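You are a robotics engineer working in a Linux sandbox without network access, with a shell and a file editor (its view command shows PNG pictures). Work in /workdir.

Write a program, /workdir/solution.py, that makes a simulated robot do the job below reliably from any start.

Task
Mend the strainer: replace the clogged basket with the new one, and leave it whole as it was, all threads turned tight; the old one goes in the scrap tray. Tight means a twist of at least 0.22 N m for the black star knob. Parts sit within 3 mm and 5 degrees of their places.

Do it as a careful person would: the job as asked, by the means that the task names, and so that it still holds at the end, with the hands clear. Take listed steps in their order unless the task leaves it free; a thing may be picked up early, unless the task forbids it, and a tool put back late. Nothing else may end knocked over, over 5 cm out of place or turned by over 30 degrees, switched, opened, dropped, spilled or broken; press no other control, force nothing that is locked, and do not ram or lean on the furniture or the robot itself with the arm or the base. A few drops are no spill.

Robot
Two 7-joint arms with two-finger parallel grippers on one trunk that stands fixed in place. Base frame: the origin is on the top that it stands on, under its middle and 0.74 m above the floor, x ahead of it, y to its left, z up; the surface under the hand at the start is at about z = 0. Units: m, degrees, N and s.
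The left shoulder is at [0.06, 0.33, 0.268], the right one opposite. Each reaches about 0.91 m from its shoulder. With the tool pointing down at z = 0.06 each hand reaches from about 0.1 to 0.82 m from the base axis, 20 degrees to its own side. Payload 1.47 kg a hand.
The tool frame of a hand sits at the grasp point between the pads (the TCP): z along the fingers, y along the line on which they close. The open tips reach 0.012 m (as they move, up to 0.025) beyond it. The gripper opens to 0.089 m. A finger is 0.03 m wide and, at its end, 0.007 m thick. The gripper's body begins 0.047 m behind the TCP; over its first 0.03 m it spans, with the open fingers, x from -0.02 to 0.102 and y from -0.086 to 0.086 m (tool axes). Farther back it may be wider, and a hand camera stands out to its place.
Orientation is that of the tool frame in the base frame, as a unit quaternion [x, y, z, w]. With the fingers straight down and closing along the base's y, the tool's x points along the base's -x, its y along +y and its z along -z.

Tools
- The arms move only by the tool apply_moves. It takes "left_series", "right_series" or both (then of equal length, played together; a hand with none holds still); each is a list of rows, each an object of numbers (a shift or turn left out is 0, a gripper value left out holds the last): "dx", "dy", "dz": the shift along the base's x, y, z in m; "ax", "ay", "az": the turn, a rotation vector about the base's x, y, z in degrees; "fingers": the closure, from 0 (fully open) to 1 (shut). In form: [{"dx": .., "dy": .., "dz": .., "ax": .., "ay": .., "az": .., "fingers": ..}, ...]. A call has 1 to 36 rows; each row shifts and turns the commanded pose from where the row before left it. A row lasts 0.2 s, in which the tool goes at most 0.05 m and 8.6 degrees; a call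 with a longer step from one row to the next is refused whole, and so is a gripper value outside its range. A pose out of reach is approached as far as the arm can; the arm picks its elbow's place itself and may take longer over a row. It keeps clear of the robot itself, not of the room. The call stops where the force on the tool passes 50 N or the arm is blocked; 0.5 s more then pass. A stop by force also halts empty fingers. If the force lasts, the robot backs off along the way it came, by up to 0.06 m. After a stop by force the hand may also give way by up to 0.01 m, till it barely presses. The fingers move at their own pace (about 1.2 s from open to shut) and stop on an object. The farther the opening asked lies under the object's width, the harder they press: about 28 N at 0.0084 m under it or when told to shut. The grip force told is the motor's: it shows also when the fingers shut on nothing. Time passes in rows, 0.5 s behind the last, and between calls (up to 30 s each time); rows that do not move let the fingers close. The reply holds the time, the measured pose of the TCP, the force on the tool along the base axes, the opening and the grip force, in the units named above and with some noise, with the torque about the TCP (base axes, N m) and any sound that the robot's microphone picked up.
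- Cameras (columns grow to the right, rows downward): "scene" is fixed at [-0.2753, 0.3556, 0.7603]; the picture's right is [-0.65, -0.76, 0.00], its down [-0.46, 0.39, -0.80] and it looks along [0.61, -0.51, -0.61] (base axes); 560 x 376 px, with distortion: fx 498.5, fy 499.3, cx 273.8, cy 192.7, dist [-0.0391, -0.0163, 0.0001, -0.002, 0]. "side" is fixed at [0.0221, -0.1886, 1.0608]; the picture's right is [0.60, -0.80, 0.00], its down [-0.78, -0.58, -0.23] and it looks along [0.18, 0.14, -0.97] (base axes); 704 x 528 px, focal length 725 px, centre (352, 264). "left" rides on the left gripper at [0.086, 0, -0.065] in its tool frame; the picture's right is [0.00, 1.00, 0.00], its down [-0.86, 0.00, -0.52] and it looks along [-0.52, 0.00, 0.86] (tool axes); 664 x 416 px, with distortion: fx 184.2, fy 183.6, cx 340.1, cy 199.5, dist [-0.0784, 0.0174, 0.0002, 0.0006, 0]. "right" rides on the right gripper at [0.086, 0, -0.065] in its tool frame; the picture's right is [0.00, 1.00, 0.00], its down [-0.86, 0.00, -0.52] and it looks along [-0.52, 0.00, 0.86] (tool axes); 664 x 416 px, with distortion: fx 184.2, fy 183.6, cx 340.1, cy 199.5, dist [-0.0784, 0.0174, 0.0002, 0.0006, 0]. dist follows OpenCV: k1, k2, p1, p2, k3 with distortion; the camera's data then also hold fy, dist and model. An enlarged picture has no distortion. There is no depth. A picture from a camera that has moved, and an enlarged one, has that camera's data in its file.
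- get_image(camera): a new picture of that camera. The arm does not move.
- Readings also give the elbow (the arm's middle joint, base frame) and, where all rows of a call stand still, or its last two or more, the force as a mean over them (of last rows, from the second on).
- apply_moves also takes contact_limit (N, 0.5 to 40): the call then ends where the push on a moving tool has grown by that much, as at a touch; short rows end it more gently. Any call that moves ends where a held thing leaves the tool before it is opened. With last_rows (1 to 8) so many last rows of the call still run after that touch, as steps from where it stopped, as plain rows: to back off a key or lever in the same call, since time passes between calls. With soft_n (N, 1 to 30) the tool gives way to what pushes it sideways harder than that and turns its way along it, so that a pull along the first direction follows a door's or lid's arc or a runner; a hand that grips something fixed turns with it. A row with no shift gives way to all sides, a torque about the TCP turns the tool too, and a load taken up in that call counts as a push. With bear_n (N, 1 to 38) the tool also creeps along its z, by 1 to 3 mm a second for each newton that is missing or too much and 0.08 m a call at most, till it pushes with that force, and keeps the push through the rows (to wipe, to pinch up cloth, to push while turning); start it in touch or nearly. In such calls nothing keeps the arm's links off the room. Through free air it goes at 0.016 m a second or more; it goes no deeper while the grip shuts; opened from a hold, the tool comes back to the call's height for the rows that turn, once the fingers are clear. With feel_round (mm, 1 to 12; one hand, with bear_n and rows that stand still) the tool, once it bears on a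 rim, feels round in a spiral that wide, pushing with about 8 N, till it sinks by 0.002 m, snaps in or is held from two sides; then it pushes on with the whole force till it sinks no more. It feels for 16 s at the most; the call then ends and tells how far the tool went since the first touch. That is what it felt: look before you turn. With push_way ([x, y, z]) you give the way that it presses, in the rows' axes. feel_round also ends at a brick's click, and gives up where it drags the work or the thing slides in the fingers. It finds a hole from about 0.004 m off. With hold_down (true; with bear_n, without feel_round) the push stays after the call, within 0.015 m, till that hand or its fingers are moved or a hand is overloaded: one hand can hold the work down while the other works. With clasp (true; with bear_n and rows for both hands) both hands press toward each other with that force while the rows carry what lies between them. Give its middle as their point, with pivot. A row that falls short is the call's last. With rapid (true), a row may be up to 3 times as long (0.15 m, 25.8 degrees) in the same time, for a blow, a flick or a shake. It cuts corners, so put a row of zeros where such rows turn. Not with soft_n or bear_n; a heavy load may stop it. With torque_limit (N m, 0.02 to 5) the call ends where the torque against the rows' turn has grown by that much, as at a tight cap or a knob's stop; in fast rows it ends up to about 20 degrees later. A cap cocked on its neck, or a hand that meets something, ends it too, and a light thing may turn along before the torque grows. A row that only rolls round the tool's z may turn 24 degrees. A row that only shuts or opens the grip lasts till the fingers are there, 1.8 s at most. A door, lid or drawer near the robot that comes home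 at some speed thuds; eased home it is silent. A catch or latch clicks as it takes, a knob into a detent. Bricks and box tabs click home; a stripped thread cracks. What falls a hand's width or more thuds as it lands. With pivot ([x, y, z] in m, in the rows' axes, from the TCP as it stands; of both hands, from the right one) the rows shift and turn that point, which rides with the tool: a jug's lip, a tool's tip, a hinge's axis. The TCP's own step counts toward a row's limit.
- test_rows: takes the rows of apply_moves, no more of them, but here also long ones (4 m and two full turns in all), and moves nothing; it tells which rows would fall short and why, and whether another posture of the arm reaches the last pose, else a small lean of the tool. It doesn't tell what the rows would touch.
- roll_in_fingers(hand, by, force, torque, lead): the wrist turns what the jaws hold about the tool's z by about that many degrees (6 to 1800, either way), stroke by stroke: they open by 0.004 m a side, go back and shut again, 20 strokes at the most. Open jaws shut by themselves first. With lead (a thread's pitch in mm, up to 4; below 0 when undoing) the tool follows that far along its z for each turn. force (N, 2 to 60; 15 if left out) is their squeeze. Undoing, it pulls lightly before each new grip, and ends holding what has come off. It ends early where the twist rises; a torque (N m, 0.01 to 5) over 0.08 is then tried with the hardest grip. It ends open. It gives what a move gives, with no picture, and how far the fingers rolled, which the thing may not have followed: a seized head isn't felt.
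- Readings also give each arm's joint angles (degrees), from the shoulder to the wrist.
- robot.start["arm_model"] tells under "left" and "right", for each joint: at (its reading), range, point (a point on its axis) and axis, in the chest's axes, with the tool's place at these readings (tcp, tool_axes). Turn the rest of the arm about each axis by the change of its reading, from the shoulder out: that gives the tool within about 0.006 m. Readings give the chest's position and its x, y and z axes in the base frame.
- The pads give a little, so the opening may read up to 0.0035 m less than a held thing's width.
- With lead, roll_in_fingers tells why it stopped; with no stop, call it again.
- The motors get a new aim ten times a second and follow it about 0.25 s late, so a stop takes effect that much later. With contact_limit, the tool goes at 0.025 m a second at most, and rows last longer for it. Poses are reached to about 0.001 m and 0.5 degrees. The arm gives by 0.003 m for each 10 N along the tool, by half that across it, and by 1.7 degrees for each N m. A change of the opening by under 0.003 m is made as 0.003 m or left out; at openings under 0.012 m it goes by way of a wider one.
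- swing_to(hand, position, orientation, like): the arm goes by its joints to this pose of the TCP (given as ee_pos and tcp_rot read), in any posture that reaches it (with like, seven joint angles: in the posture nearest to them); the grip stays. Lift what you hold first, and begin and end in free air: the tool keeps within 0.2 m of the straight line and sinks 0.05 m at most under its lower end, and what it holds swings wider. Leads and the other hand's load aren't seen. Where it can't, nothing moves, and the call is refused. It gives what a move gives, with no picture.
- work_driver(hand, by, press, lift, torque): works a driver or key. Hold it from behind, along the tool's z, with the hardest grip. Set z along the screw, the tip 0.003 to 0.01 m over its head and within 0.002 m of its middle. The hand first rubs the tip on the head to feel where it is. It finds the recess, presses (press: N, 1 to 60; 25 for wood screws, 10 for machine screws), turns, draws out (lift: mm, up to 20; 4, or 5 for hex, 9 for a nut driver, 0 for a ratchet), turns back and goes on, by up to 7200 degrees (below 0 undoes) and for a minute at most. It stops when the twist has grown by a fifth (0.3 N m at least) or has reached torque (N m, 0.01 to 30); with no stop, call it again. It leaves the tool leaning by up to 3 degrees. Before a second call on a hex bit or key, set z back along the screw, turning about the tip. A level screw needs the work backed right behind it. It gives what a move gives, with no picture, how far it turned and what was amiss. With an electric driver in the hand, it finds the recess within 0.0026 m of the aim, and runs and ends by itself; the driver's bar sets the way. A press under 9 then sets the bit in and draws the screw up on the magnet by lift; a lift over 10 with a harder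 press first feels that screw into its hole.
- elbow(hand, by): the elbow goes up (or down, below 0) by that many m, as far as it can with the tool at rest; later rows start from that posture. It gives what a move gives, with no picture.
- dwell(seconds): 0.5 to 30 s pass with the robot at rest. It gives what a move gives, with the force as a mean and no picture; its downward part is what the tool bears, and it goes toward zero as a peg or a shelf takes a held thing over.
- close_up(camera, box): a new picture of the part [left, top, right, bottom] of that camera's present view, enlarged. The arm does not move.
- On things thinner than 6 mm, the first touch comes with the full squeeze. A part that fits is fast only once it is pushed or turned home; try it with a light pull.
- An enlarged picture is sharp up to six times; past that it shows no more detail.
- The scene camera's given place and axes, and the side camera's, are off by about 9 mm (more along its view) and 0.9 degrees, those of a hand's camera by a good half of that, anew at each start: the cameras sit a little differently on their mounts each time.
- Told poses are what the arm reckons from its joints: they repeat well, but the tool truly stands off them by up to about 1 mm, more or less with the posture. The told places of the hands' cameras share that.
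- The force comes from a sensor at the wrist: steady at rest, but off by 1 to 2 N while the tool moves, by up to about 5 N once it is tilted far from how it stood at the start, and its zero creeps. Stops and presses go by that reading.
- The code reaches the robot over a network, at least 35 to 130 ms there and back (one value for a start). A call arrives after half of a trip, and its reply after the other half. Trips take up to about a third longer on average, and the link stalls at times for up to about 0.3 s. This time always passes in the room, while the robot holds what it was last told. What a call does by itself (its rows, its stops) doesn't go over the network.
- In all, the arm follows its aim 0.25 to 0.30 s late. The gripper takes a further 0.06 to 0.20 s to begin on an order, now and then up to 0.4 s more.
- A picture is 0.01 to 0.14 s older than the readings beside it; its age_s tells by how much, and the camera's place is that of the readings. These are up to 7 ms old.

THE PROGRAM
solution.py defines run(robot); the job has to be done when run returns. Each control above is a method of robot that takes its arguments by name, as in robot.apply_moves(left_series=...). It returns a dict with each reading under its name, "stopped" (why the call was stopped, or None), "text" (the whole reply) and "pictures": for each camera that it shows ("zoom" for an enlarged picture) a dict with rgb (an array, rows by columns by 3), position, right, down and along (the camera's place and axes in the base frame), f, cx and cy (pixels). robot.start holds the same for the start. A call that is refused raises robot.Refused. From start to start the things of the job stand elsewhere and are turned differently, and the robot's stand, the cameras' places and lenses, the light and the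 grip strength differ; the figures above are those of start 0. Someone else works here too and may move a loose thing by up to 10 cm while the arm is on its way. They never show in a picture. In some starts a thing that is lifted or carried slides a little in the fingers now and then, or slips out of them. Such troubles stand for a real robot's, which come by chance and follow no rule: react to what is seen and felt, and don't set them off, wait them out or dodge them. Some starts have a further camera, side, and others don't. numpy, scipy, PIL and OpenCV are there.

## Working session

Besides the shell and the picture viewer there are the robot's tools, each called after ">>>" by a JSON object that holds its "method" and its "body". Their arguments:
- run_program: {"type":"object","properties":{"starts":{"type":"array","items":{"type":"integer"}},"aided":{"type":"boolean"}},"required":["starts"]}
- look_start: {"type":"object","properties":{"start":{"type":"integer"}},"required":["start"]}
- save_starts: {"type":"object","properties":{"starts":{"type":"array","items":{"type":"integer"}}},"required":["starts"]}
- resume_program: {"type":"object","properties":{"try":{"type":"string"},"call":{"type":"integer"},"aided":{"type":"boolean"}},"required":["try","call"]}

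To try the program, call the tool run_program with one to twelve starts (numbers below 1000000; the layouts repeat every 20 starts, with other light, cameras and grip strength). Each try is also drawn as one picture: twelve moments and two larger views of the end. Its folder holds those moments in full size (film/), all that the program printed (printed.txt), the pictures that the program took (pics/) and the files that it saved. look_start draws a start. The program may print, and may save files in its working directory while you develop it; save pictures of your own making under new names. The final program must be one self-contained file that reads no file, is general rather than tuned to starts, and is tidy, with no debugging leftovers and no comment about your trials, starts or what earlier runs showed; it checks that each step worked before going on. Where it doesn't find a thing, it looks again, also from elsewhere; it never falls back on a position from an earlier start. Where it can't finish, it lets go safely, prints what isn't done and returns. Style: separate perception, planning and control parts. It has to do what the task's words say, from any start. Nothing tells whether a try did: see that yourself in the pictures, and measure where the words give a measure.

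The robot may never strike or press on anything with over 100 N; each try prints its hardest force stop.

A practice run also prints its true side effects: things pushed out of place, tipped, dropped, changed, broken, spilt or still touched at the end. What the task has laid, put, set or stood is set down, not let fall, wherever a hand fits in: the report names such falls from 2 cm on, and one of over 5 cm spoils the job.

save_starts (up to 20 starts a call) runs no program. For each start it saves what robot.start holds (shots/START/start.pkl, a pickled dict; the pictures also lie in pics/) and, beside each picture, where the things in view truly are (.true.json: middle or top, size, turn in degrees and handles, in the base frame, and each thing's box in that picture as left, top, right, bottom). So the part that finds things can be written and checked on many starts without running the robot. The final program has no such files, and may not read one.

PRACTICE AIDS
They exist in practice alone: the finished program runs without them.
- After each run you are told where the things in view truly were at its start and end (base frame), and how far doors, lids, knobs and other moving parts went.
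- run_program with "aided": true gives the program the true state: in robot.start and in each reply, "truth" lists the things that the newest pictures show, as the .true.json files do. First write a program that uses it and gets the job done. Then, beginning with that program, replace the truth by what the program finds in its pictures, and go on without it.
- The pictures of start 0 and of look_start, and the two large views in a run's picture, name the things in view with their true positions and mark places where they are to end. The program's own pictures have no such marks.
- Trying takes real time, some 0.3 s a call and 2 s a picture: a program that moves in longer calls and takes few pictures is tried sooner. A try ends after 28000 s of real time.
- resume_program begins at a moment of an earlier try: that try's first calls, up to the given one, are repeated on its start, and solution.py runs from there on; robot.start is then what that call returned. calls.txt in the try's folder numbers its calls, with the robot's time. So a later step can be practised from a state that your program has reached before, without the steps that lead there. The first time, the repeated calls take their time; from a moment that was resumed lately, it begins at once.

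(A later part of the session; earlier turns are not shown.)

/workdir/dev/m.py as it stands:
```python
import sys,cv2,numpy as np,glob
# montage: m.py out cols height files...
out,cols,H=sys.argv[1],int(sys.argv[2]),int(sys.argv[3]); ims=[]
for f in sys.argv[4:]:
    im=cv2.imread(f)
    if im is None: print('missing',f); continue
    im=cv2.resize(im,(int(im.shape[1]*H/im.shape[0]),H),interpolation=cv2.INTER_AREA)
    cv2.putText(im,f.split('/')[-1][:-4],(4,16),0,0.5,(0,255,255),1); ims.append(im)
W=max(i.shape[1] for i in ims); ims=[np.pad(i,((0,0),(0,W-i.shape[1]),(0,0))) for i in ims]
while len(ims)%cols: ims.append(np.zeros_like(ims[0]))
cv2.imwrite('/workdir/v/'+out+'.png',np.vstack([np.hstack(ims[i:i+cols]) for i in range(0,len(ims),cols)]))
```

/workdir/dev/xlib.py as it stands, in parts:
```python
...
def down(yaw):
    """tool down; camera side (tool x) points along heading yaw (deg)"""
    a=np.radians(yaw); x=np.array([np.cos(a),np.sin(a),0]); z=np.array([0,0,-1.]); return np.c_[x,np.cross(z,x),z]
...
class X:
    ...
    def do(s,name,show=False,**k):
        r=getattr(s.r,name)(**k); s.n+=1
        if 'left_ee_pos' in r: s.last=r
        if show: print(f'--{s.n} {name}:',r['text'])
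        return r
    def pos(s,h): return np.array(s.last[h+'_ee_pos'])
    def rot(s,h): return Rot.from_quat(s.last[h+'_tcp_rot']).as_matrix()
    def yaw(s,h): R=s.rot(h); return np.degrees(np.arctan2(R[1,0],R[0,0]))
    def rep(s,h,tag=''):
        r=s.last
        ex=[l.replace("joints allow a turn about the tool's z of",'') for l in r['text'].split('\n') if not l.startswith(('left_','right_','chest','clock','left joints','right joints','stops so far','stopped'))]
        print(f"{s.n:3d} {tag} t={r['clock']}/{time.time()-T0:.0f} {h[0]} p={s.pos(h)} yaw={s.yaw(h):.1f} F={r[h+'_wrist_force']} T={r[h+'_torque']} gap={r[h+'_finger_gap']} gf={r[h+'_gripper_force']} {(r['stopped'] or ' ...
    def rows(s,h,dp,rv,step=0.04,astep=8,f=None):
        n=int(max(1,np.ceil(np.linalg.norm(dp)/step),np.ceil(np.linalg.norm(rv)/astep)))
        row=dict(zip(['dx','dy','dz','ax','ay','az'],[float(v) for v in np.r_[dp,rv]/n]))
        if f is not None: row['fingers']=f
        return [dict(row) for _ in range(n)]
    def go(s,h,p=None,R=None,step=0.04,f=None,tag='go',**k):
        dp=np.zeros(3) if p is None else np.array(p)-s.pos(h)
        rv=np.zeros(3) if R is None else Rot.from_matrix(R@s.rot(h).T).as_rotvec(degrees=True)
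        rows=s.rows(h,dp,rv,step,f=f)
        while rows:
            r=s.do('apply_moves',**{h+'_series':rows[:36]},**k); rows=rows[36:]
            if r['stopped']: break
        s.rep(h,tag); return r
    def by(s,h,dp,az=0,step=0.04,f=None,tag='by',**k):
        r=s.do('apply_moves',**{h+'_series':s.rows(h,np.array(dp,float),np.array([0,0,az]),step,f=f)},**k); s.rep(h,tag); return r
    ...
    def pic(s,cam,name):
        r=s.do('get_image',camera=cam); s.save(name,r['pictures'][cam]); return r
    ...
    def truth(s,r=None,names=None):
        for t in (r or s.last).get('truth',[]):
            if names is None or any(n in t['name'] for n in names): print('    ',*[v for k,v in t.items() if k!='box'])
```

```bash
cd /workdir/runs/008*; grep -v ' go t' printed.txt | cut -c1-150; tail -1 calls.txt; python3 ../../dev/m.py t 4 300 plug_pre.png plug_held.png clog_pre.png clog_held.png seat_z.png seat_sc.png new_pre.png new_over.png bell_pre.png bell_held.png bar_held.png knob_over.png
```

```text
  5 grip 0 t=259.0/64 r p=[ 0.3104 -0.1001  0.1334] yaw=45.2 F=[-0.7, -0.1, 0.6] T=[0.02, -0.08, 0.0] gap=0.0156 gf=27.6  
  6 by t=260.3/66 r p=[ 0.3101 -0.0999  0.1537] yaw=45.0 F=[0.2, -0.3, -1.1] T=[0.04, 0.0, 0.01] gap=0.0156 gf=28.1  
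     magnet plug [0.31, -0.1, 0.243] [0.046, 0.046, 0.035] -90.0 0 [0.225, 0.26]
     red-plugged valve body [0.124, 0.14, 0.027] [0.076, 0.051, 0.054] -77.0 0 [0.0, 0.054]
 13 by t=267.8/79 r p=[0.3001 0.05   0.0454] yaw=45.0 F=[-0.5, 0.1, 0.0] T=[0.07, -0.04, 0.01] gap=0.0156 gf=28.4 stopped in row 8 (right hand): the f
 14 grip 0.04 t=269.1/81 r p=[0.3001 0.0499 0.0454] yaw=45.0 F=[-0.2, -0.2, 0.2] T=[0.03, -0.04, 0.01] gap=0.04 gf=0.1  
 20 grip 0 t=278.2/90 r p=[ 0.3103 -0.1004  0.1018] yaw=45.2 F=[-0.2, -0.2, 0.7] T=[0.01, -0.04, 0.0] gap=0.0444 gf=27.4  
 21 by t=279.6/92 r p=[ 0.3102 -0.1002  0.1219] yaw=45.2 F=[-0.1, -0.4, -1.4] T=[0.05, -0.02, 0.02] gap=0.0444 gf=27.6  
     clogged basket [0.311, -0.1, 0.234] [0.046, 0.046, 0.072] -90.0 0 [0.198, 0.27]
 28 by t=289.7/105 r p=[ 0.3308 -0.4399  0.076 ] yaw=-0.1 F=[0.3, -0.2, -1.0] T=[0.02, 0.02, 0.01] gap=0.0444 gf=27.5 stopped in row 9 (right hand): t
 29 grip 0.07 t=291.1/107 r p=[ 0.3307 -0.4398  0.0758] yaw=-0.1 F=[-0.3, -0.1, 0.4] T=[0.02, -0.06, 0.02] gap=0.0701 gf=0.0  
     new basket [0.355, -0.307, 0.036] [0.046, 0.046, 0.072] -128.0 0 [0.0, 0.072]
     magnet plug [0.3, 0.05, 0.018] [0.046, 0.046, 0.035] -90.0 0 [0.0, 0.035]
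     bell cover [0.17, 0.001, 0.054] [0.072, 0.072, 0.108] -90.0 0 [0.0, 0.108]
     clogged basket [0.331, -0.44, 0.04] [0.046, 0.046, 0.072] -135.0 0 [0.004, 0.076]
     red-plugged valve body [0.124, 0.14, 0.027] [0.076, 0.051, 0.054] -77.0 0 [0.0, 0.054]
 41 grip 0 t=304.3/123 r p=[ 0.3554 -0.3078  0.0715] yaw=-0.0 F=[-0.3, -0.1, 0.9] T=[0.02, -0.05, 0.0] gap=0.0456 gf=27.4  
 42 by t=305.7/125 r p=[ 0.3558 -0.3077  0.0918] yaw=-0.1 F=[-0.2, -0.5, -0.4] T=[0.08, -0.04, 0.0] gap=0.0456 gf=27.2  
     new basket [0.354, -0.307, 0.235] [0.046, 0.046, 0.072] -128.0 0 [0.199, 0.271]
 52 by t=315.5/142 r p=[ 0.3119 -0.1002  0.1017] yaw=45.0 F=[-1.3, -0.3, 1.0] T=[0.1, 0.03, -0.01] gap=0.0456 gf=27.2 stopped in row 9 (right hand): t
 53 grip 0.07 t=316.9/144 r p=[ 0.3119 -0.1002  0.1016] yaw=45.0 F=[0.0, -0.5, 0.5] T=[0.07, -0.02, 0.0] gap=0.0696 gf=0.0  
     new basket [0.311, -0.101, 0.066] [0.046, 0.046, 0.072] -84.0 0 [0.03, 0.102]
 60 grip 0 t=325.4/153 r p=[0.3003 0.0491 0.0449] yaw=44.9 F=[-0.1, -0.5, 0.4] T=[0.06, -0.03, 0.0] gap=0.0 gf=22.6  
 61 by t=326.8/154 r p=[0.3003 0.0492 0.0651] yaw=45.0 F=[-0.2, -0.4, 0.2] T=[0.05, -0.04, 0.01] gap=0.0 gf=22.6  
     magnet plug [0.367, 0.033, 0.018] [0.046, 0.046, 0.035] -91.0 0 [0.0, 0.035]
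     red-plugged valve body [0.124, 0.14, 0.027] [0.076, 0.051, 0.054] -77.0 0 [0.0, 0.054]
 68 by t=334.6/163 r p=[ 0.3106 -0.0977  0.1235] yaw=44.9 F=[-0.5, -0.1, 0.2] T=[0.01, -0.08, 0.0] gap=0.0 gf=22.3  
 69 grip 0.04 t=336.1/164 r p=[ 0.3106 -0.0976  0.1233] yaw=44.9 F=[-0.3, -0.3, -0.4] T=[0.04, -0.06, 0.0] gap=0.0413 gf=0.1  
     new basket [0.31, -0.099, 0.217] [0.046, 0.046, 0.072] -84.0 1 [0.18, 0.253]
     magnet plug [0.367, 0.033, 0.018] [0.046, 0.046, 0.035] -91.0 0 [0.0, 0.035]
     red-plugged valve body [0.124, 0.14, 0.027] [0.076, 0.051, 0.054] -77.0 0 [0.0, 0.054]
 76 grip 0 t=345.5/175 r p=[0.1709 0.0015 0.092 ] yaw=45.2 F=[-0.5, -1.0, 5.0] T=[-0.11, -0.13, -0.03] gap=0.0696 gf=27.7  
 77 by t=346.8/176 r p=[0.1707 0.0006 0.1103] yaw=45.2 F=[-0.2, -0.5, -2.9] T=[0.06, -0.04, 0.0] gap=0.0696 gf=28.0  
     bell cover [0.17, 0.002, 0.232] [0.072, 0.072, 0.108] -89.0 0 [0.178, 0.286]
 85 by t=356.2/189 r p=[ 0.312  -0.0991  0.1359] yaw=44.8 F=[-0.6, -0.4, -1.8] T=[0.09, -0.06, 0.02] gap=0.0696 gf=28.0 stopped in row 9 (right hand):
 86 grip 0.089 t=357.3/190 r p=[ 0.3113 -0.0999  0.1359] yaw=44.8 F=[-0.3, -0.4, 0.5] T=[0.06, -0.07, 0.01] gap=0.0888 gf=0.1  
     bell cover [0.312, -0.099, 0.098] [0.072, 0.072, 0.108] -90.0 0 [0.044, 0.152]
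 93 grip 0 t=367.1/198 r p=[0.2998 0.1196 0.0278] yaw=0.2 F=[-0.7, -0.4, 0.7] T=[0.07, -0.12, 0.02] gap=0.03 gf=27.7  
 94 by t=368.4/199 r p=[0.2996 0.1194 0.0479] yaw=0.2 F=[-0.5, -0.3, -1.2] T=[0.04, -0.09, 0.01] gap=0.03 gf=28.0  
     yellow clamp bar [0.301, 0.12, 0.249] [0.168, 0.03, 0.012] -180.0 0 [0.242, 0.255]
101 by t=377.5/211 r p=[ 0.3103 -0.1002  0.18  ] yaw=90.2 F=[-0.4, -1.0, 0.7] T=[0.18, -0.07, 0.02] gap=0.03 gf=27.6 stopped in row 9 (right hand): th
102 grip 0.05 t=378.9/212 r p=[ 0.3103 -0.1002  0.18  ] yaw=90.2 F=[-0.3, -0.4, 0.6] T=[0.05, -0.06, 0.01] gap=0.0504 gf=0.1  
     yellow clamp bar [0.31, -0.1, 0.158] [0.168, 0.03, 0.012] -90.0 0 [0.152, 0.164]
109 grip 0 t=387.3/221 r p=[ 0.2019 -0.2201  0.0314] yaw=65.9 F=[-0.4, -0.3, 0.9] T=[0.04, -0.06, 0.01] gap=0.034 gf=27.8  
110 by t=388.7/222 r p=[ 0.2012 -0.2199  0.0512] yaw=65.9 F=[-0.3, -0.1, 0.2] T=[0.01, -0.06, 0.02] gap=0.034 gf=27.9  
     black star knob [0.243, -0.006, 0.015] [0.035, 0.035, 0.022] -167.0 55 [-0.01, 0.04]
     black star knob [0.201, -0.22, 0.25] [0.035, 0.035, 0.022] -53.0 0 [0.239, 0.261]
118 by t=397.1/236 r p=[ 0.3105 -0.1641  0.2032] yaw=125.7 F=[-0.6, -0.7, 0.7] T=[0.1, -0.17, 0.0] gap=0.0336 gf=28.1 stopped in row 9 (right hand): t
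     black star knob [0.243, -0.006, 0.015] [0.035, 0.035, 0.022] -167.0 55 [-0.01, 0.04]
     black star knob [0.31, -0.164, 0.183] [0.035, 0.035, 0.022] 8.0 0 [0.172, 0.194]
[128.7, -96.9, -53.4, 142.7, -63.3, 117.2, -30.1]
254 397.2 s get_image
```

View /workdir/v/t.png

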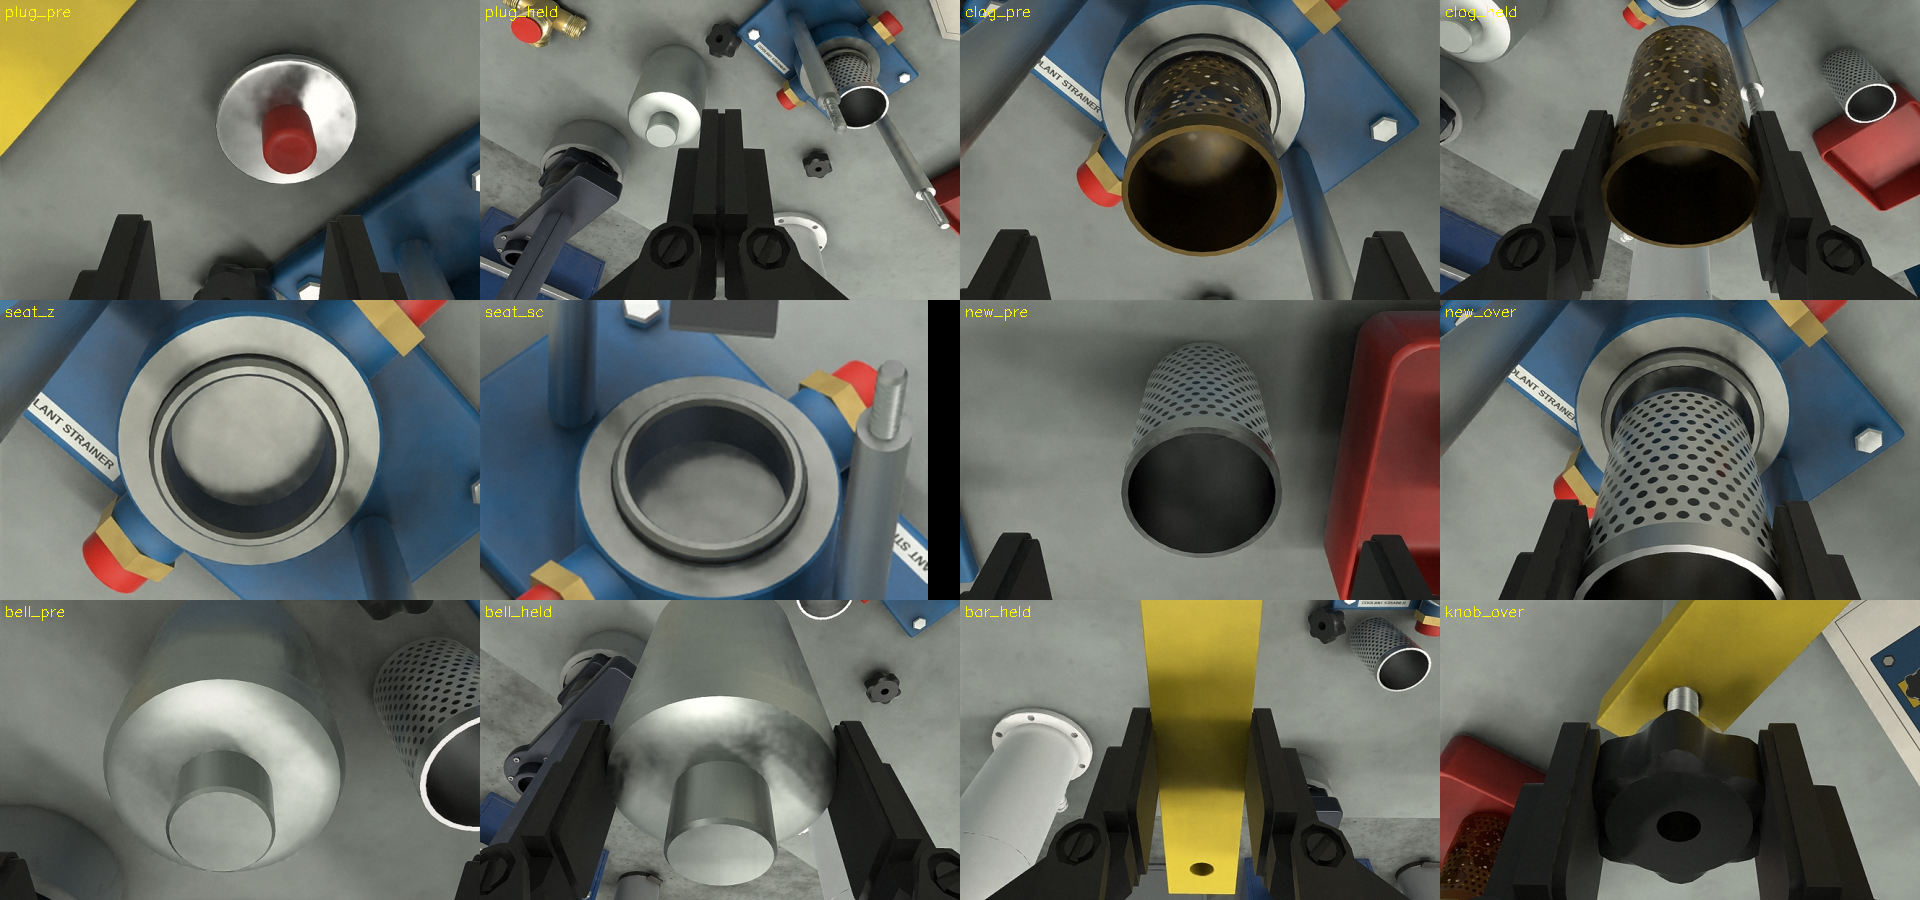

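```bash
cd /workdir; cat > dev/e7.py <<'E'
def run(robot):
    x=X(robot); h='right'
    x.by(h,[0,0,-0.001])
    for i in range(16):
        n=8; y0=x.yaw(h)
        r=x.do('apply_moves',**{h+'_series':[{'az':-22.5,'dz':-0.00125*22.5/360}]*n},torque_limit=0.1); x.rep(h,'turn')
        if r['stopped']: break
        r=x.do('apply_moves',**{h+'_series':[{'fingers':1-0.046/0.089}]+[{'az':22.5}]*n+[{},{'fingers':1}]})
        if i%4==0: r=x.do('close_up',camera='scene',box=[200,150,350,250]); x.truth(r,['knob'])
    r=x.do('close_up',camera='scene',box=[200,150,350,250]); x.truth(r,['knob'])
    for i in range(25):
        r=x.do('apply_moves',**{h+'_series':[{'az':-2},{'az':-2},{},{}]}); x.rep(h,'tight')
        if 'crack' in r['text']: break
E
cat dev/xlib.py dev/e7.py > solution.py
```

```text
(no output)
```

>>> {"method": "resume_program", "body": {"try": "008_start16", "call": 254, "aided": true}}

```text
start 16: the program ran to its end; ended at 517 s after 55 calls; force stops 0; side effects: strainer knob is still touched; picture: runs/009_start16/film.png
truly, at the start (base frame, m): new basket middle [0.355, -0.307, 0.036], turned -128.0 degrees; bell cover middle [0.31, -0.1, 0.098], turned -90.0 degrees; yellow clamp bar middle [0.31, -0.1, 0.158], turned -90.0 degrees; black star knob middle [0.31, -0.036, 0.175], turned -90.0 degrees; black star knob middle [0.31, -0.164, 0.175], turned -90.0 degrees; scrap tray top [0.33, -0.44, 0.004], turned -90.0 degrees; leaflet middle [0.545, 0.016, 0.133], turned -102.0 degrees; red-plugged valve body middle [0.124, 0.14, 0.027], turned -77.0 degrees
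truly, at the end (base frame, m): new basket middle [0.223, -0.059, 0.036], turned 56.0 degrees; magnet plug middle [0.367, 0.033, 0.018], turned -91.0 degrees; bell cover middle [0.312, -0.099, 0.098], turned -90.0 degrees; yellow clamp bar middle [0.31, -0.1, 0.158], turned -90.0 degrees; black star knob middle [0.243, -0.006, 0.015], turned -167.0 degrees; black star knob middle [0.31, -0.164, 0.175], turned -26.0 degrees; clogged basket middle [0.331, -0.44, 0.04], turned -135.0 degrees; scrap tray top [0.33, -0.44, 0.004], turned -90.0 degrees; leaflet middle [0.545, 0.016, 0.133], turned -102.0 degrees; scrap tray middle [0.33, -0.44, 0.02], turned -90.0 degrees; red-plugged valve body middle [0.124, 0.14, 0.027], turned -77.0 degrees
, 1.5] T=[-0.04, -0.28, 0.61] gap=0.0329 gf=28.0  
 36 tight t=490.3/263 r p=[ 0.31   -0.1641  0.1923] yaw=93.1 F=[-0.3, -0.2, 1.5] T=[0.02, -0.25, 0.7] gap=0.0329 gf=28.1  
 37 tight t=491.7/264 r p=[ 0.31   -0.1641  0.1922] yaw=89.4 F=[0.7, -0.4, 0.9] T=[-0.07, -0.25, 0.86] gap=0.0329 gf=28.0  
 38 tight t=493.1/267 r p=[ 0.31   -0.1639  0.1922] yaw=85.4 F=[0.3, 0.1, 0.8] T=[0.26, 0.12, 0.56] gap=0.0331 gf=28.1  
 39 tight t=494.4/269 r p=[ 0.31   -0.1637  0.1921] yaw=81.0 F=[0.7, -0.1, 0.6] T=[0.1, -0.12, 0.56] gap=0.034 gf=28.0  
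 40 tight t=495.8/271 r p=[ 0.3103 -0.1627  0.192 ] yaw=77.1 F=[1.0, 1.2, 0.8] T=[0.12, -0.24, 0.5] gap=0.0343 gf=27.9  
 41 tight t=497.2/272 r p=[ 0.3099 -0.1639  0.1918] yaw=72.9 F=[0.4, -0.1, 1.2] T=[0.04, -0.12, 0.58] gap=0.0348 gf=27.8  
 42 tight t=498.6/274 r p=[ 0.31   -0.1637  0.1918] yaw=69.0 F=[0.4, -0.5, 1.1] T=[0.04, -0.16, 0.54] gap=0.0352 gf=27.9  
 43 tight t=499.9/276 r p=[ 0.3101 -0.1634  0.1918] yaw=64.6 F=[2.5, 2.1, 0.8] T=[0.1, -0.16, 0.4] gap=0.0352 gf=27.9  
 44 tight t=501.3/277 r p=[ 0.31   -0.1638  0.1918] yaw=60.8 F=[0.7, -0.2, 0.3] T=[0.16, -0.06, 0.25] gap=0.0352 gf=27.8  
 45 tight t=502.7/279 r p=[ 0.3101 -0.1636  0.1918] yaw=56.5 F=[0.3, 0.0, 1.1] T=[0.08, 0.13, 0.21] gap=0.0348 gf=28.0  
 46 tight t=504.1/281 r p=[ 0.3101 -0.1637  0.1918] yaw=52.2 F=[2.0, 2.3, 0.9] T=[0.1, -0.15, 0.15] gap=0.0343 gf=28.5  
 47 tight t=505.4/283 r p=[ 0.31   -0.1638  0.1918] yaw=48.2 F=[-0.5, -0.3, 0.6] T=[-0.03, -0.23, 0.13] gap=0.0336 gf=28.0  
 48 tight t=506.8/284 r p=[ 0.3103 -0.1635  0.1918] yaw=44.4 F=[0.5, -0.4, 1.6] T=[0.01, -0.07, 0.28] gap=0.0329 gf=28.1  
 49 tight t=508.2/286 r p=[ 0.31   -0.1638  0.1918] yaw=40.9 F=[0.2, -0.2, 1.1] T=[-0.39, -0.08, 0.45] gap=0.0329 gf=27.7  
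 50 tight t=510.3/288 r p=[ 0.3101 -0.1638  0.1918] yaw=36.7 F=[-0.7, -2.5, 0.8] T=[0.45, 0.03, 0.24] gap=0.0336 gf=28.0  
 51 tight t=511.7/290 r p=[ 0.3102 -0.1637  0.1919] yaw=32.6 F=[2.2, 0.4, 0.7] T=[0.46, -0.01, 0.43] gap=0.034 gf=27.5  
 52 tight t=513.0/292 r p=[ 0.31   -0.1639  0.1921] yaw=28.5 F=[-0.3, 0.0, 0.8] T=[-0.19, -0.17, 0.54] gap=0.0348 gf=27.8  
 53 tight t=514.4/293 r p=[ 0.31   -0.1639  0.1922] yaw=24.5 F=[0.1, -0.9, 0.8] T=[-0.27, -0.12, 0.3] gap=0.0348 gf=27.6  
 54 tight t=515.8/295 r p=[ 0.3101 -0.1639  0.1924] yaw=20.7 F=[-0.6, -1.3, 0.8] T=[0.4, -0.03, 0.18] gap=0.0352 gf=27.6  
 55 tight t=517.2/297 r p=[ 0.31   -0.1639  0.1926] yaw=16.4 F=[-0.8, -1.0, 0.5] T=[0.45, 0.0, 0.08] gap=0.0352 gf=27.8
```

```bash
cd /workdir/runs/009*; head -32 printed.txt | cut -c1-190
```

```text
  1 by t=398.0/151 r p=[ 0.3103 -0.1641  0.2032] yaw=125.7 F=[-1.3, -1.2, 2.9] T=[0.14, -0.16, -0.02] gap=0.0336 gf=27.5  
  2 turn t=400.6/155 r p=[ 0.31   -0.1639  0.2027] yaw=-54.5 F=[-0.7, -1.7, 5.0] T=[-0.01, -0.15, 0.05] gap=0.0329 gf=27.3  
     black star knob [0.243, -0.006, 0.015] [0.035, 0.035, 0.022] -167.0 55 [-0.01, 0.04]
     black star knob [0.31, -0.164, 0.182] [0.035, 0.035, 0.022] -169.0 0 [0.171, 0.193]
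  5 turn t=408.1/165 r p=[ 0.3099 -0.1638  0.2003] yaw=-54.1 F=[-0.2, -0.7, 1.8] T=[0.06, -0.1, -0.01] gap=0.0329 gf=27.6  
  7 turn t=415.2/175 r p=[ 0.3101 -0.1641  0.1998] yaw=-53.9 F=[0.0, -0.5, 0.8] T=[0.03, -0.08, 0.04] gap=0.0329 gf=28.0  
  9 turn t=422.0/182 r p=[ 0.3098 -0.1639  0.199 ] yaw=-54.2 F=[-0.9, 1.0, 1.1] T=[0.01, -0.14, 0.02] gap=0.0329 gf=27.6  
 11 turn t=428.2/190 r p=[ 0.3096 -0.1637  0.1985] yaw=-54.2 F=[0.5, -0.1, 0.4] T=[0.03, -0.06, 0.02] gap=0.0329 gf=28.0  
     black star knob [0.243, -0.006, 0.015] [0.035, 0.035, 0.022] -167.0 55 [-0.01, 0.04]
     black star knob [0.31, -0.164, 0.18] [0.035, 0.035, 0.022] -168.0 0 [0.169, 0.191]
 14 turn t=435.4/199 r p=[ 0.3102 -0.1639  0.1972] yaw=-54.0 F=[0.1, 2.3, 1.6] T=[-0.28, -0.09, 0.04] gap=0.0329 gf=27.5  
 16 turn t=441.8/206 r p=[ 0.3097 -0.1637  0.1971] yaw=-54.3 F=[-0.7, 0.6, 4.3] T=[0.08, -0.03, 0.05] gap=0.0324 gf=27.7  
 18 turn t=448.9/213 r p=[ 0.3101 -0.1641  0.1962] yaw=-54.3 F=[-0.6, 1.3, 3.6] T=[-0.01, -0.07, 0.05] gap=0.0324 gf=27.5  
 20 turn t=455.2/220 r p=[ 0.31   -0.164   0.1951] yaw=-54.1 F=[1.8, -0.1, 0.5] T=[0.08, 0.2, -0.01] gap=0.0324 gf=27.7  
     black star knob [0.243, -0.006, 0.015] [0.035, 0.035, 0.022] -167.0 55 [-0.01, 0.04]
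     black star knob [0.31, -0.164, 0.177] [0.035, 0.035, 0.022] -167.0 0 [0.166, 0.188]
 23 turn t=461.9/229 r p=[ 0.3101 -0.1638  0.1945] yaw=-54.4 F=[-1.1, -2.8, 1.6] T=[0.37, -0.01, -0.03] gap=0.0324 gf=27.9  
 25 turn t=469.8/239 r p=[ 0.3098 -0.1635  0.1932] yaw=-54.2 F=[0.8, -1.7, 0.6] T=[0.27, 0.16, -0.01] gap=0.0324 gf=27.9  
 27 turn t=476.1/245 r p=[ 0.3096 -0.1637  0.1929] yaw=-54.3 F=[-0.3, 4.5, 1.1] T=[-0.13, -0.25, 0.07] gap=0.0324 gf=28.1  
 29 turn t=482.0/251 r p=[ 0.3099 -0.164   0.1924] yaw=115.7 F=[0.7, -0.2, 0.7] T=[0.05, 0.12, -0.11] gap=0.0324 gf=28.0 stopped in row 2 (right hand): the torque grew by the amount asked; t
     black star knob [0.243, -0.006, 0.015] [0.035, 0.035, 0.022] -167.0 55 [-0.01, 0.04]
     black star knob [0.31, -0.164, 0.175] [0.035, 0.035, 0.022] 3.0 0 [0.164, 0.186]
 31 tight t=483.5/254 r p=[ 0.3099 -0.164   0.1924] yaw=112.2 F=[0.8, 1.4, 0.6] T=[-0.24, -0.21, 0.14] gap=0.0324 gf=28.3  
 32 tight t=484.8/255 r p=[ 0.31   -0.1641  0.1923] yaw=108.2 F=[1.2, 1.2, 0.7] T=[-0.07, -0.23, 0.17] gap=0.0324 gf=27.6  
 33 tight t=486.2/258 r p=[ 0.31   -0.1641  0.1923] yaw=104.5 F=[-0.5, -1.6, 2.5] T=[0.08, 0.22, 0.23] gap=0.0324 gf=28.2  
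 34 tight t=487.6/259 r p=[ 0.31   -0.1641  0.1923] yaw=100.6 F=[0.3, 0.3, 0.7] T=[0.2, -0.27, 0.23] gap=0.0329 gf=28.2  
 35 tight t=488.9/261 r p=[ 0.31   -0.1641  0.1923] yaw=96.6 F=[0.2, -0.2, 1.5] T=[-0.04, -0.28, 0.61] gap=0.0329 gf=28.0  
 36 tight t=490.3/263 r p=[ 0.31   -0.1641  0.1923] yaw=93.1 F=[-0.3, -0.2, 1.5] T=[0.02, -0.25, 0.7] gap=0.0329 gf=28.1  
 37 tight t=491.7/264 r p=[ 0.31   -0.1641  0.1922] yaw=89.4 F=[0.7, -0.4, 0.9] T=[-0.07, -0.25, 0.86] gap=0.0329 gf=28.0  
 38 tight t=493.1/267 r p=[ 0.31   -0.1639  0.1922] yaw=85.4 F=[0.3, 0.1, 0.8] T=[0.26, 0.12, 0.56] gap=0.0331 gf=28.1  
 39 tight t=494.4/269 r p=[ 0.31   -0.1637  0.1921] yaw=81.0 F=[0.7, -0.1, 0.6] T=[0.1, -0.12, 0.56] gap=0.034 gf=28.0  
 40 tight t=495.8/271 r p=[ 0.3103 -0.1627  0.192 ] yaw=77.1 F=[1.0, 1.2, 0.8] T=[0.12, -0.24, 0.5] gap=0.0343 gf=27.9  
```

```bash
cd /workdir
cat > dev/kin.py <<'E'
import numpy as np
from scipy.spatial.transform import Rotation as Rot
class Kin:
    def __init__(s,m,chest=(0,0,0.268)):
        s.at=np.array(m['at']); s.lim=np.array(m['range']); s.pt=np.array(m['point'])+chest; s.ax=np.array(m['axis']); s.ax/=np.linalg.norm(s.ax,axis=1)[:,None]
        s.tcp=np.array(m['tcp'])+chest; s.R=Rot.from_matrix(np.array(m['tool_axes']).T).as_matrix()
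    def fk(s,q):
        R=np.eye(3);t=np.zeros(3);P=[];A=[]
        for p,a,d in zip(s.pt,s.ax,np.radians(q-s.at)):
            P.append(R@p+t);A.append(R@a)
            r=Rot.from_rotvec(a*d).as_matrix(); t=t+R@(p-r@p); R=R@r
        return R@s.tcp+t,R@s.R,np.array(P),np.array(A)
    def ik(s,p,R,q,lock3=True):
        q=np.array(q,float)
        for i in range(100):
            t,Rt,P,A=s.fk(q); e=np.r_[p-t,0.3*Rot.from_matrix(R@Rt.T).as_rotvec()]
            if np.linalg.norm(e)<2e-4: return q
            J=np.r_[np.cross(A,t-P).T,0.3*A.T]
            if lock3: J[:,2]=0
            dq=np.degrees(J.T@np.linalg.solve(J@J.T+1e-4*np.eye(6),e)); dq*=min(1,15/abs(dq).max()); q=np.clip(q+dq,s.lim[:,0],s.lim[:,1])
        return None
E
cat > dev/k1.py <<'E'
import pickle,sys; sys.path.insert(0,'dev')
from kin import *; from xlib import down
np.set_printoptions(precision=3,suppress=True,linewidth=200)
d=pickle.load(open('shots/0/start.pkl','rb'))
for h in ['left','right']:
    k=Kin(d['arm_model'][h]); print(h,'zero',*k.fk(np.zeros(7)),sep='\n')
k=Kin(d['arm_model']['right'])
for z in [0.07,0.2,0.3]:
  for r in [0.1,0.12,0.15,0.2,0.3,0.5,0.65,0.7,0.72,0.74,0.76]:
    q=k.ik(np.array([0.06+r,-0.33,z]),down(0),[0,-20,0,130,0,70,0]); print(z,r,None if q is None else (q.round(),k.fk(q)[2][3]))
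E
python3 dev/k1.py
```

```text
left
zero
[-0.041  0.33   1.15 ]
[[-1.  0. -0.]
 [-0. -1.  0.]
 [-0.  0.  1.]]
[[ 0.06   0.33   0.268]
 [ 0.06   0.33   0.268]
 [ 0.06   0.33   0.561]
 [ 0.113  0.33   0.561]
 [ 0.035  0.33   0.904]
 [ 0.035  0.33   0.904]
 [-0.041  0.33   1.001]]
[[ 0.  0. -1.]
 [ 0.  1.  0.]
 [ 0.  0. -1.]
 [ 0.  1. -0.]
 [ 0. -0. -1.]
 [ 0.  1. -0.]
 [ 0. -0. -1.]]
right
zero
[-0.041 -0.33   1.15 ]
[[-1. -0.  0.]
 [ 0. -1.  0.]
 [ 0.  0.  1.]]
[[ 0.06  -0.33   0.268]
 [ 0.06  -0.33   0.268]
 [ 0.06  -0.33   0.561]
 [ 0.112 -0.33   0.561]
 [ 0.035 -0.33   0.904]
 [ 0.035 -0.33   0.904]
 [-0.041 -0.33   1.001]]
[[ 0.  0.  1.]
 [-0.  1.  0.]
 [-0.  0.  1.]
 [ 0.  1.  0.]
 [-0. -0.  1.]
 [ 0.  1.  0.]
 [ 0.  0.  1.]]
0.07 0.1 None
0.07 0.12 None
0.07 0.15 None
0.07 0.2 None
0.07 0.3 (array([ -0., -15.,   0., 163.,  -0.,  32.,  -0.]), array([ 0.035, -0.33 ,  0.565]))
0.07 0.5 (array([ -0.,  19.,   0., 121.,   0.,  40.,  -0.]), array([ 0.204, -0.33 ,  0.529]))
0.07 0.65 (array([-0., 45.,  0., 78.,  0., 57., -0.]), array([ 0.304, -0.33 ,  0.438]))
0.07 0.7 (array([-0., 59.,  0., 54.,  0., 68., -0.]), array([ 0.338, -0.33 ,  0.375]))
0.07 0.72 (array([-0., 69.,  0., 35.,  0., 76., -0.]), array([ 0.353, -0.33 ,  0.323]))
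0.07 0.74 None
0.07 0.76 None
0.2 0.1 (array([ -0., -94.,   0., 172.,  -0., 102.,  -0.]), array([-0.236, -0.33 ,  0.301]))
0.2 0.12 (array([ -0., -87.,   0., 171.,  -0.,  95.,  -0.]), array([-0.23 , -0.33 ,  0.337]))
0.2 0.15 (array([ -0., -76.,   0., 169.,  -0.,  87.,  -0.]), array([-0.212, -0.33 ,  0.388]))
0.2 0.2 (array([ -0., -60.,   0., 165.,  -0.,  75.,  -0.]), array([-0.167, -0.33 ,  0.461]))
0.2 0.3 (array([ -0., -33.,   0., 151.,  -0.,  61.,  -0.]), array([-0.054, -0.33 ,  0.543]))
0.2 0.5 (array([ -0.,   7.,   0., 113.,   0.,  60.,  -0.]), array([ 0.149, -0.33 ,  0.552]))
0.2 0.65 (array([-0., 38.,  0., 67.,  0., 74., -0.]), array([ 0.283, -0.33 ,  0.465]))
0.2 0.7 (array([-0., 63.,  0., 24.,  0., 93., -0.]), array([ 0.345, -0.33 ,  0.354]))
0.2 0.72 None
0.2 0.74 None
0.2 0.76 None
0.3 0.1 (array([ -0., -80.,   0., 153.,  -0., 107.,  -0.]), array([-0.22, -0.33,  0.37]))
0.3 0.12 (array([ -0., -76.,   0., 152.,  -0., 104.,  -0.]), array([-0.211, -0.33 ,  0.391]))
0.3 0.15 (array([ -0., -69.,   0., 151.,  -0.,  98.,  -0.]), array([-0.194, -0.33 ,  0.422]))
0.3 0.2 (array([ -0., -57.,   0., 148.,  -0.,  90.,  -0.]), array([-0.159, -0.33 ,  0.47 ]))
0.3 0.3 (array([ -0., -35.,   0., 137.,  -0.,  79.,  -0.]), array([-0.067, -0.33 ,  0.537]))
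0.3 0.5 (array([ -0.,   4.,   0., 100.,   0.,  76.,  -0.]), array([ 0.133, -0.33 ,  0.557]))
0.3 0.65 (array([-0., 43.,  0., 44.,  0., 94., -0.]), array([ 0.297, -0.33 ,  0.448]))
0.3 0.7 None
0.3 0.72 None
0.3 0.74 None
0.3 0.76 None
```

```bash
cd /workdir; cat > dev/e8.py <<'E'
def test(x,h,ps,tag):
    p=x.pos(h);R=x.rot(h);y=x.yaw(h)%360;rows=[]
    if h=='left' or x.last[h+'_joint angles'][6]>0: y=y-360 if y>90 else y
    for q,yy in ps:
        d=np.array(q)-p; rows.append(dict(dx=d[0],dy=d[1],dz=d[2],az=yy-y)); p=np.array(q);y=yy
    t=time.time()
    try: r=x.r.test_rows(**{h+'_series':rows}); print(tag,h,f'{time.time()-t:.1f}s',{k:v for k,v in r.items() if k not in('text','pictures')},r['text'])
    except x.r.Refused as e: print(tag,'refused',e)
def sw(x,h,p,R,like=None):
    t=time.time()
    try:
        k=dict(like=like) if like is not None else {}
        r=x.do('swing_to',hand=h,position=list(map(float,p)),orientation=Rot.from_matrix(R).as_quat().tolist(),**k); x.rep(h,f'swing {time.time()-t:.1f}s'); print(r[h+'_joint angles'],r[h+'_elbow'])
    except x.r.Refused as e: print('refused',e)
def run(robot):
    x=X(robot)
    print(x.last['left_joint angles'],x.last['right_joint angles'])
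    sw(x,'right',[0.35,-0.45,0.4],down(0),[-20,-20,0,120,0,80,0])
    sw(x,'left',[0.3,0.0,0.4],down(-60),[54,-20,0,120,0,80,0])
    def T(h,ps,tag):
        p=x.pos(h);y=x.yaw(h);rows=[]
        for q,yy in ps:
            d=np.array(q)-p; rows.append(dict(dx=d[0],dy=d[1],dz=d[2],az=yy-y)); p=np.array(q);y=yy
        t=time.time()
        try: r=x.r.test_rows(**{h+'_series':rows}); print(tag,h,f'{time.time()-t:.1f}s',{k:v for k,v in r.items() if k not in('text','pictures')},r['text'])
        except x.r.Refused as e: print(tag,'refused',e)
    B=[0.004,-0.223]
    for yy in (-90,0,-180,45):
        T('left',[(B+[0.25],yy),(B+[0.072],yy)],f'B{yy}')
    for yy in (90,0,180,45):
        T('right',[([0.25,-0.2,0.3],45),(B+[0.25],yy),(B+[0.072],yy)],f'B{yy}')
    K=[0.103,0.052,0.194]
    T('left',[(K[:2]+[0.3],-30),(K,-30)]+[(K,-30-20*i) for i in range(1,11)],'K-')
    T('left',[(K[:2]+[0.3],-30),(K,-30)]+[(K,-30+20*i) for i in range(1,9)],'K+')
    T('left',[([0.5,0.1,0.3],-30),([0.8,0.05,0.3],-30),([0.8,0.05,0.08],-30)],'far')
    T('left',[([0.3,0.1,0.3],-30)],'ok')
    sw(x,'left',[0.25,0.0,0.35],down(0)@Rot.from_euler('y',0,degrees=True).as_matrix())
    x.pic('left','a')
    x.go('left',[0.25,0.0,0.45],Rot.from_euler('y',30,degrees=True).as_matrix()@down(0));x.pic('left','b')
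E
cat dev/xlib.py dev/e8.py > solution.py
```

```text
(no output)
```

>>> {"method": "run_program", "body": {"starts": [9]}}

```text
start 9: the program ran to its end; ended at 12 s after 18 calls; force stops 0; side effects: none; picture: runs/010_start9/film.png
truly, at the start (base frame, m): new basket middle [0.004, -0.223, 0.036], turned 40.0 degrees; bell cover middle [0.21, -0.1, 0.098], turned -90.0 degrees; yellow clamp bar middle [0.21, -0.1, 0.158], turned -90.0 degrees; black star knob middle [0.21, -0.036, 0.175], turned -90.0 degrees; black star knob middle [0.21, -0.164, 0.175], turned -90.0 degrees; scrap tray top [0.26, -0.338, 0.004], turned -23.0 degrees; leaflet middle [0.535, -0.109, 0.133], turned -100.0 degrees
truly, at the end (base frame, m): new basket middle [0.004, -0.223, 0.036], turned 40.0 degrees; bell cover middle [0.21, -0.1, 0.098], turned -90.0 degrees; yellow clamp bar middle [0.21, -0.1, 0.158], turned -90.0 degrees; black star knob middle [0.21, -0.036, 0.175], turned -90.0 degrees; black star knob middle [0.21, -0.164, 0.175], turned -90.0 degrees; scrap tray top [0.26, -0.338, 0.004], turned -23.0 degrees; scrap tray middle [0.26, -0.338, 0.02], turned -23.0 degrees
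it does with the tool turned by [0.0, -15.0, 0.0] degrees about the base axes)"} right hand would fall short: row 3 (row 3: the arm would meet the robot's body; short by 0.075 m and 0.0 degrees; no clear posture reaches the last pose from here; it does with the tool turned by [0.0, -15.0, 0.0] degrees about the base axes)
B0 right 0.9s {'stopped': None, 'right hand would fall short': "row 2, 3 (row 2: the arm would meet the robot's body; short by 0.083 m and 15.0 degrees; no clear posture reaches the last pose from here)"} right hand would fall short: row 2, 3 (row 2: the arm would meet the robot's body; short by 0.083 m and 15.0 degrees; no clear posture reaches the last pose from here)
B180 right 1.1s {'stopped': None, 'right hand would fall short': "row 2, 3 (row 2: the arm would meet the robot's body; short by 0.076 m and 41.0 degrees; no clear posture reaches the last pose from here)"} right hand would fall short: row 2, 3 (row 2: the arm would meet the robot's body; short by 0.076 m and 41.0 degrees; no clear posture reaches the last pose from here)
B45 right 0.9s {'stopped': None, 'right hand would fall short': "row 2, 3 (row 2: the arm would meet the robot's body; short by 0.041 m and 0.0 degrees; no clear posture reaches the last pose from here)"} right hand would fall short: row 2, 3 (row 2: the arm would meet the robot's body; short by 0.041 m and 0.0 degrees; no clear posture reaches the last pose from here)
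K- left 0.3s {'stopped': None, 'every row is in reach': ''} every row is in reach
K+ left 0.3s {'stopped': None, 'every row is in reach': ''} every row is in reach
far left 0.8s {'stopped': None, 'left hand would fall short': 'row 2, 3 (row 2: the arm is stretched; short by 0.132 m and 0.0 degrees; no clear posture reaches the last pose from here; it does with the tool turned by [-15.0, -26.0, 0.0] degrees about the base axes)'} left hand would fall short: row 2, 3 (row 2: the arm is stretched; short by 0.132 m and 0.0 degrees; no clear posture reaches the last pose from here; it does with the tool turned by [-15.0, -26.0, 0.0] degrees about the base axes)
ok left 0.2s {'stopped': None, 'every row is in reach': ''} every row is in reach
  3 swing 1.5s t=10.6/17 l p=[ 0.25   -0.0002  0.3498] yaw=-0.1 F=[-0.2, -0.4, -0.1] T=[0.05, -0.01, 0.0] gap=0.0887 gf=0.1  
[6.3, -27.1, 41.6, 115.1, 17.4, 86.1, 43.3] [-0.0421, 0.3061, 0.5471]
  5 go t=12.2/20 l p=[0.2499 0.0005 0.4502] yaw=-0.1 F=[0.7, 1.4, -1.0] T=[-0.19, 0.16, 0.1] gap=0.0887 gf=0.0
```

```bash
cd /workdir/runs/010*; cut -c1-600 printed.txt;  python3 ../../dev/m.py t 2 416 a.png b.png
```

```text
[39.3, 3.0, 7.6, 84.5, -0.4, 92.6, -133.0] [-62.7, -21.0, 29.0, 104.4, 10.1, 94.1, 145.4]
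  1 swing 3.1s t=4.1/3 r p=[ 0.3497 -0.4502  0.4001] yaw=0.1 F=[0.0, 0.0, 0.3] T=[0.0, 0.0, -0.01] gap=0.0887 gf=0.1  
[-11.6, -30.1, -7.5, 116.2, -3.6, 93.6, -18.4] [-0.0411, -0.3161, 0.548]
  2 swing 2.2s t=7.4/5 l p=[ 0.3005 -0.0003  0.3994] yaw=-60.1 F=[-0.2, 0.0, 0.3] T=[0.0, -0.03, 0.0] gap=0.0887 gf=0.0  
[50.9, -12.1, 2.7, 101.5, 0.4, 90.4, -6.6] [0.052, 0.3361, 0.5657]
B-90 left 1.5s {'stopped': None, 'left hand would fall short': 'row 1, 2 (row 1: the arm would meet the other arm; short by 0.12 m and 9.0 degrees; no clear posture reaches the last pose from here; it does with the tool turned by [0.0, -30.0, 0.0] degrees about the base axes)'} left hand would fall short: row 1, 2 (row 1: the arm would meet the other arm; short by 0.12 m and 9.0 degrees; no clear posture reaches the last pose from here; it does with the tool turned by [0.0, -30.0, 0.0] degrees about the base axes)
B0 left 1.0s {'stopped': None, 'left hand would fall short': 'row 1, 2 (row 1: the arm would meet the other arm; short by 0.15 m and 23.0 degrees; no clear posture reaches the last pose from here)'} left hand would fall short: row 1, 2 (row 1: the arm would meet the other arm; short by 0.15 m and 23.0 degrees; no clear posture reaches the last pose from here)
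B-180 left 0.9s {'stopped': None, 'left hand would fall short': 'row 1, 2 (row 1: the arm would meet the other arm; short by 0.167 m and 50.0 degrees; no clear posture reaches the last pose from here)'} left hand would fall short: row 1, 2 (row 1: the arm would meet the other arm; short by 0.167 m and 50.0 degrees; no clear posture reaches the last pose from here)
B45 left 1.0s {'stopped': None, 'left hand would fall short': 'row 1, 2 (row 1: the arm would meet the other arm; short by 0.137 m and 36.0 degrees; no clear posture reaches the last pose from here)'} left hand would fall short: row 1, 2 (row 1: the arm would meet the other arm; short by 0.137 m and 36.0 degrees; no clear posture reaches the last pose from here)
B90 right 0.9s {'stopped': None, 'right hand would fall short': "row 3 (row 3: the arm would meet the robot's body; short by 0.075 m and 0.0 degrees; no clear posture reaches the last pose from here; it does with the tool turned by [0.0, -15.0, 0.0] degrees about the base axes)"} right hand would fall short: row 3 (row 3: the arm would meet the robot's body; short by 0.075 m and 0.0 degrees; no clear posture reaches the last pose from here; it does with the tool turned by [0.0, -15.0, 0.0] degrees about the base axes)
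B0 right 0.9s {'stopped': None, 'right hand would fall short': "row 2, 3 (row 2: the arm would meet the robot's body; short by 0.083 m and 15.0 degrees; no clear posture reaches the last pose from here)"} right hand would fall short: row 2, 3 (row 2: the arm would meet the robot's body; short by 0.083 m and 15.0 degrees; no clear posture reaches the last pose from here)
B180 right 1.1s {'stopped': None, 'right hand would fall short': "row 2, 3 (row 2: the arm would meet the robot's body; short by 0.076 m and 41.0 degrees; no clear posture reaches the last pose from here)"} right hand would fall short: row 2, 3 (row 2: the arm would meet the robot's body; short by 0.076 m and 41.0 degrees; no clear posture reaches the last pose from here)
B45 right 0.9s {'stopped': None, 'right hand would fall short': "row 2, 3 (row 2: the arm would meet the robot's body; short by 0.041 m and 0.0 degrees; no clear posture reaches the last pose from here)"} right hand would fall short: row 2, 3 (row 2: the arm would meet the robot's body; short by 0.041 m and 0.0 degrees; no clear posture reaches the last pose from here)
K- left 0.3s {'stopped': None, 'every row is in reach': ''} every row is in reach
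K+ left 0.3s {'stopped': None, 'every row is in reach': ''} every row is in reach
far left 0.8s {'stopped': None, 'left hand would fall short': 'row 2, 3 (row 2: the arm is stretched; short by 0.132 m and 0.0 degrees; no clear posture reaches the last pose from here; it does with the tool turned by [-15.0, -26.0, 0.0] degrees about the base axes)'} left hand would fall short: row 2, 3 (row 2: the arm is stretched; short by 0.132 m and 0.0 degrees; no clear posture reaches the last pose from here; it does with the tool turned by [-15.0, -26.0, 0.0] degrees about the base axes)
ok left 0.2s {'stopped': None, 'every row is in reach': ''} every row is in reach
  3 swing 1.5s t=10.6/17 l p=[ 0.25   -0.0002  0.3498] yaw=-0.1 F=[-0.2, -0.4, -0.1] T=[0.05, -0.01, 0.0] gap=0.0887 gf=0.1  
[6.3, -27.1, 41.6, 115.1, 17.4, 86.1, 43.3] [-0.0421, 0.3061, 0.5471]
  5 go t=12.2/20 l p=[0.2499 0.0005 0.4502] yaw=-0.1 F=[0.7, 1.4, -1.0] T=[-0.19, 0.16, 0.1] gap=0.0887 gf=0.0  
```

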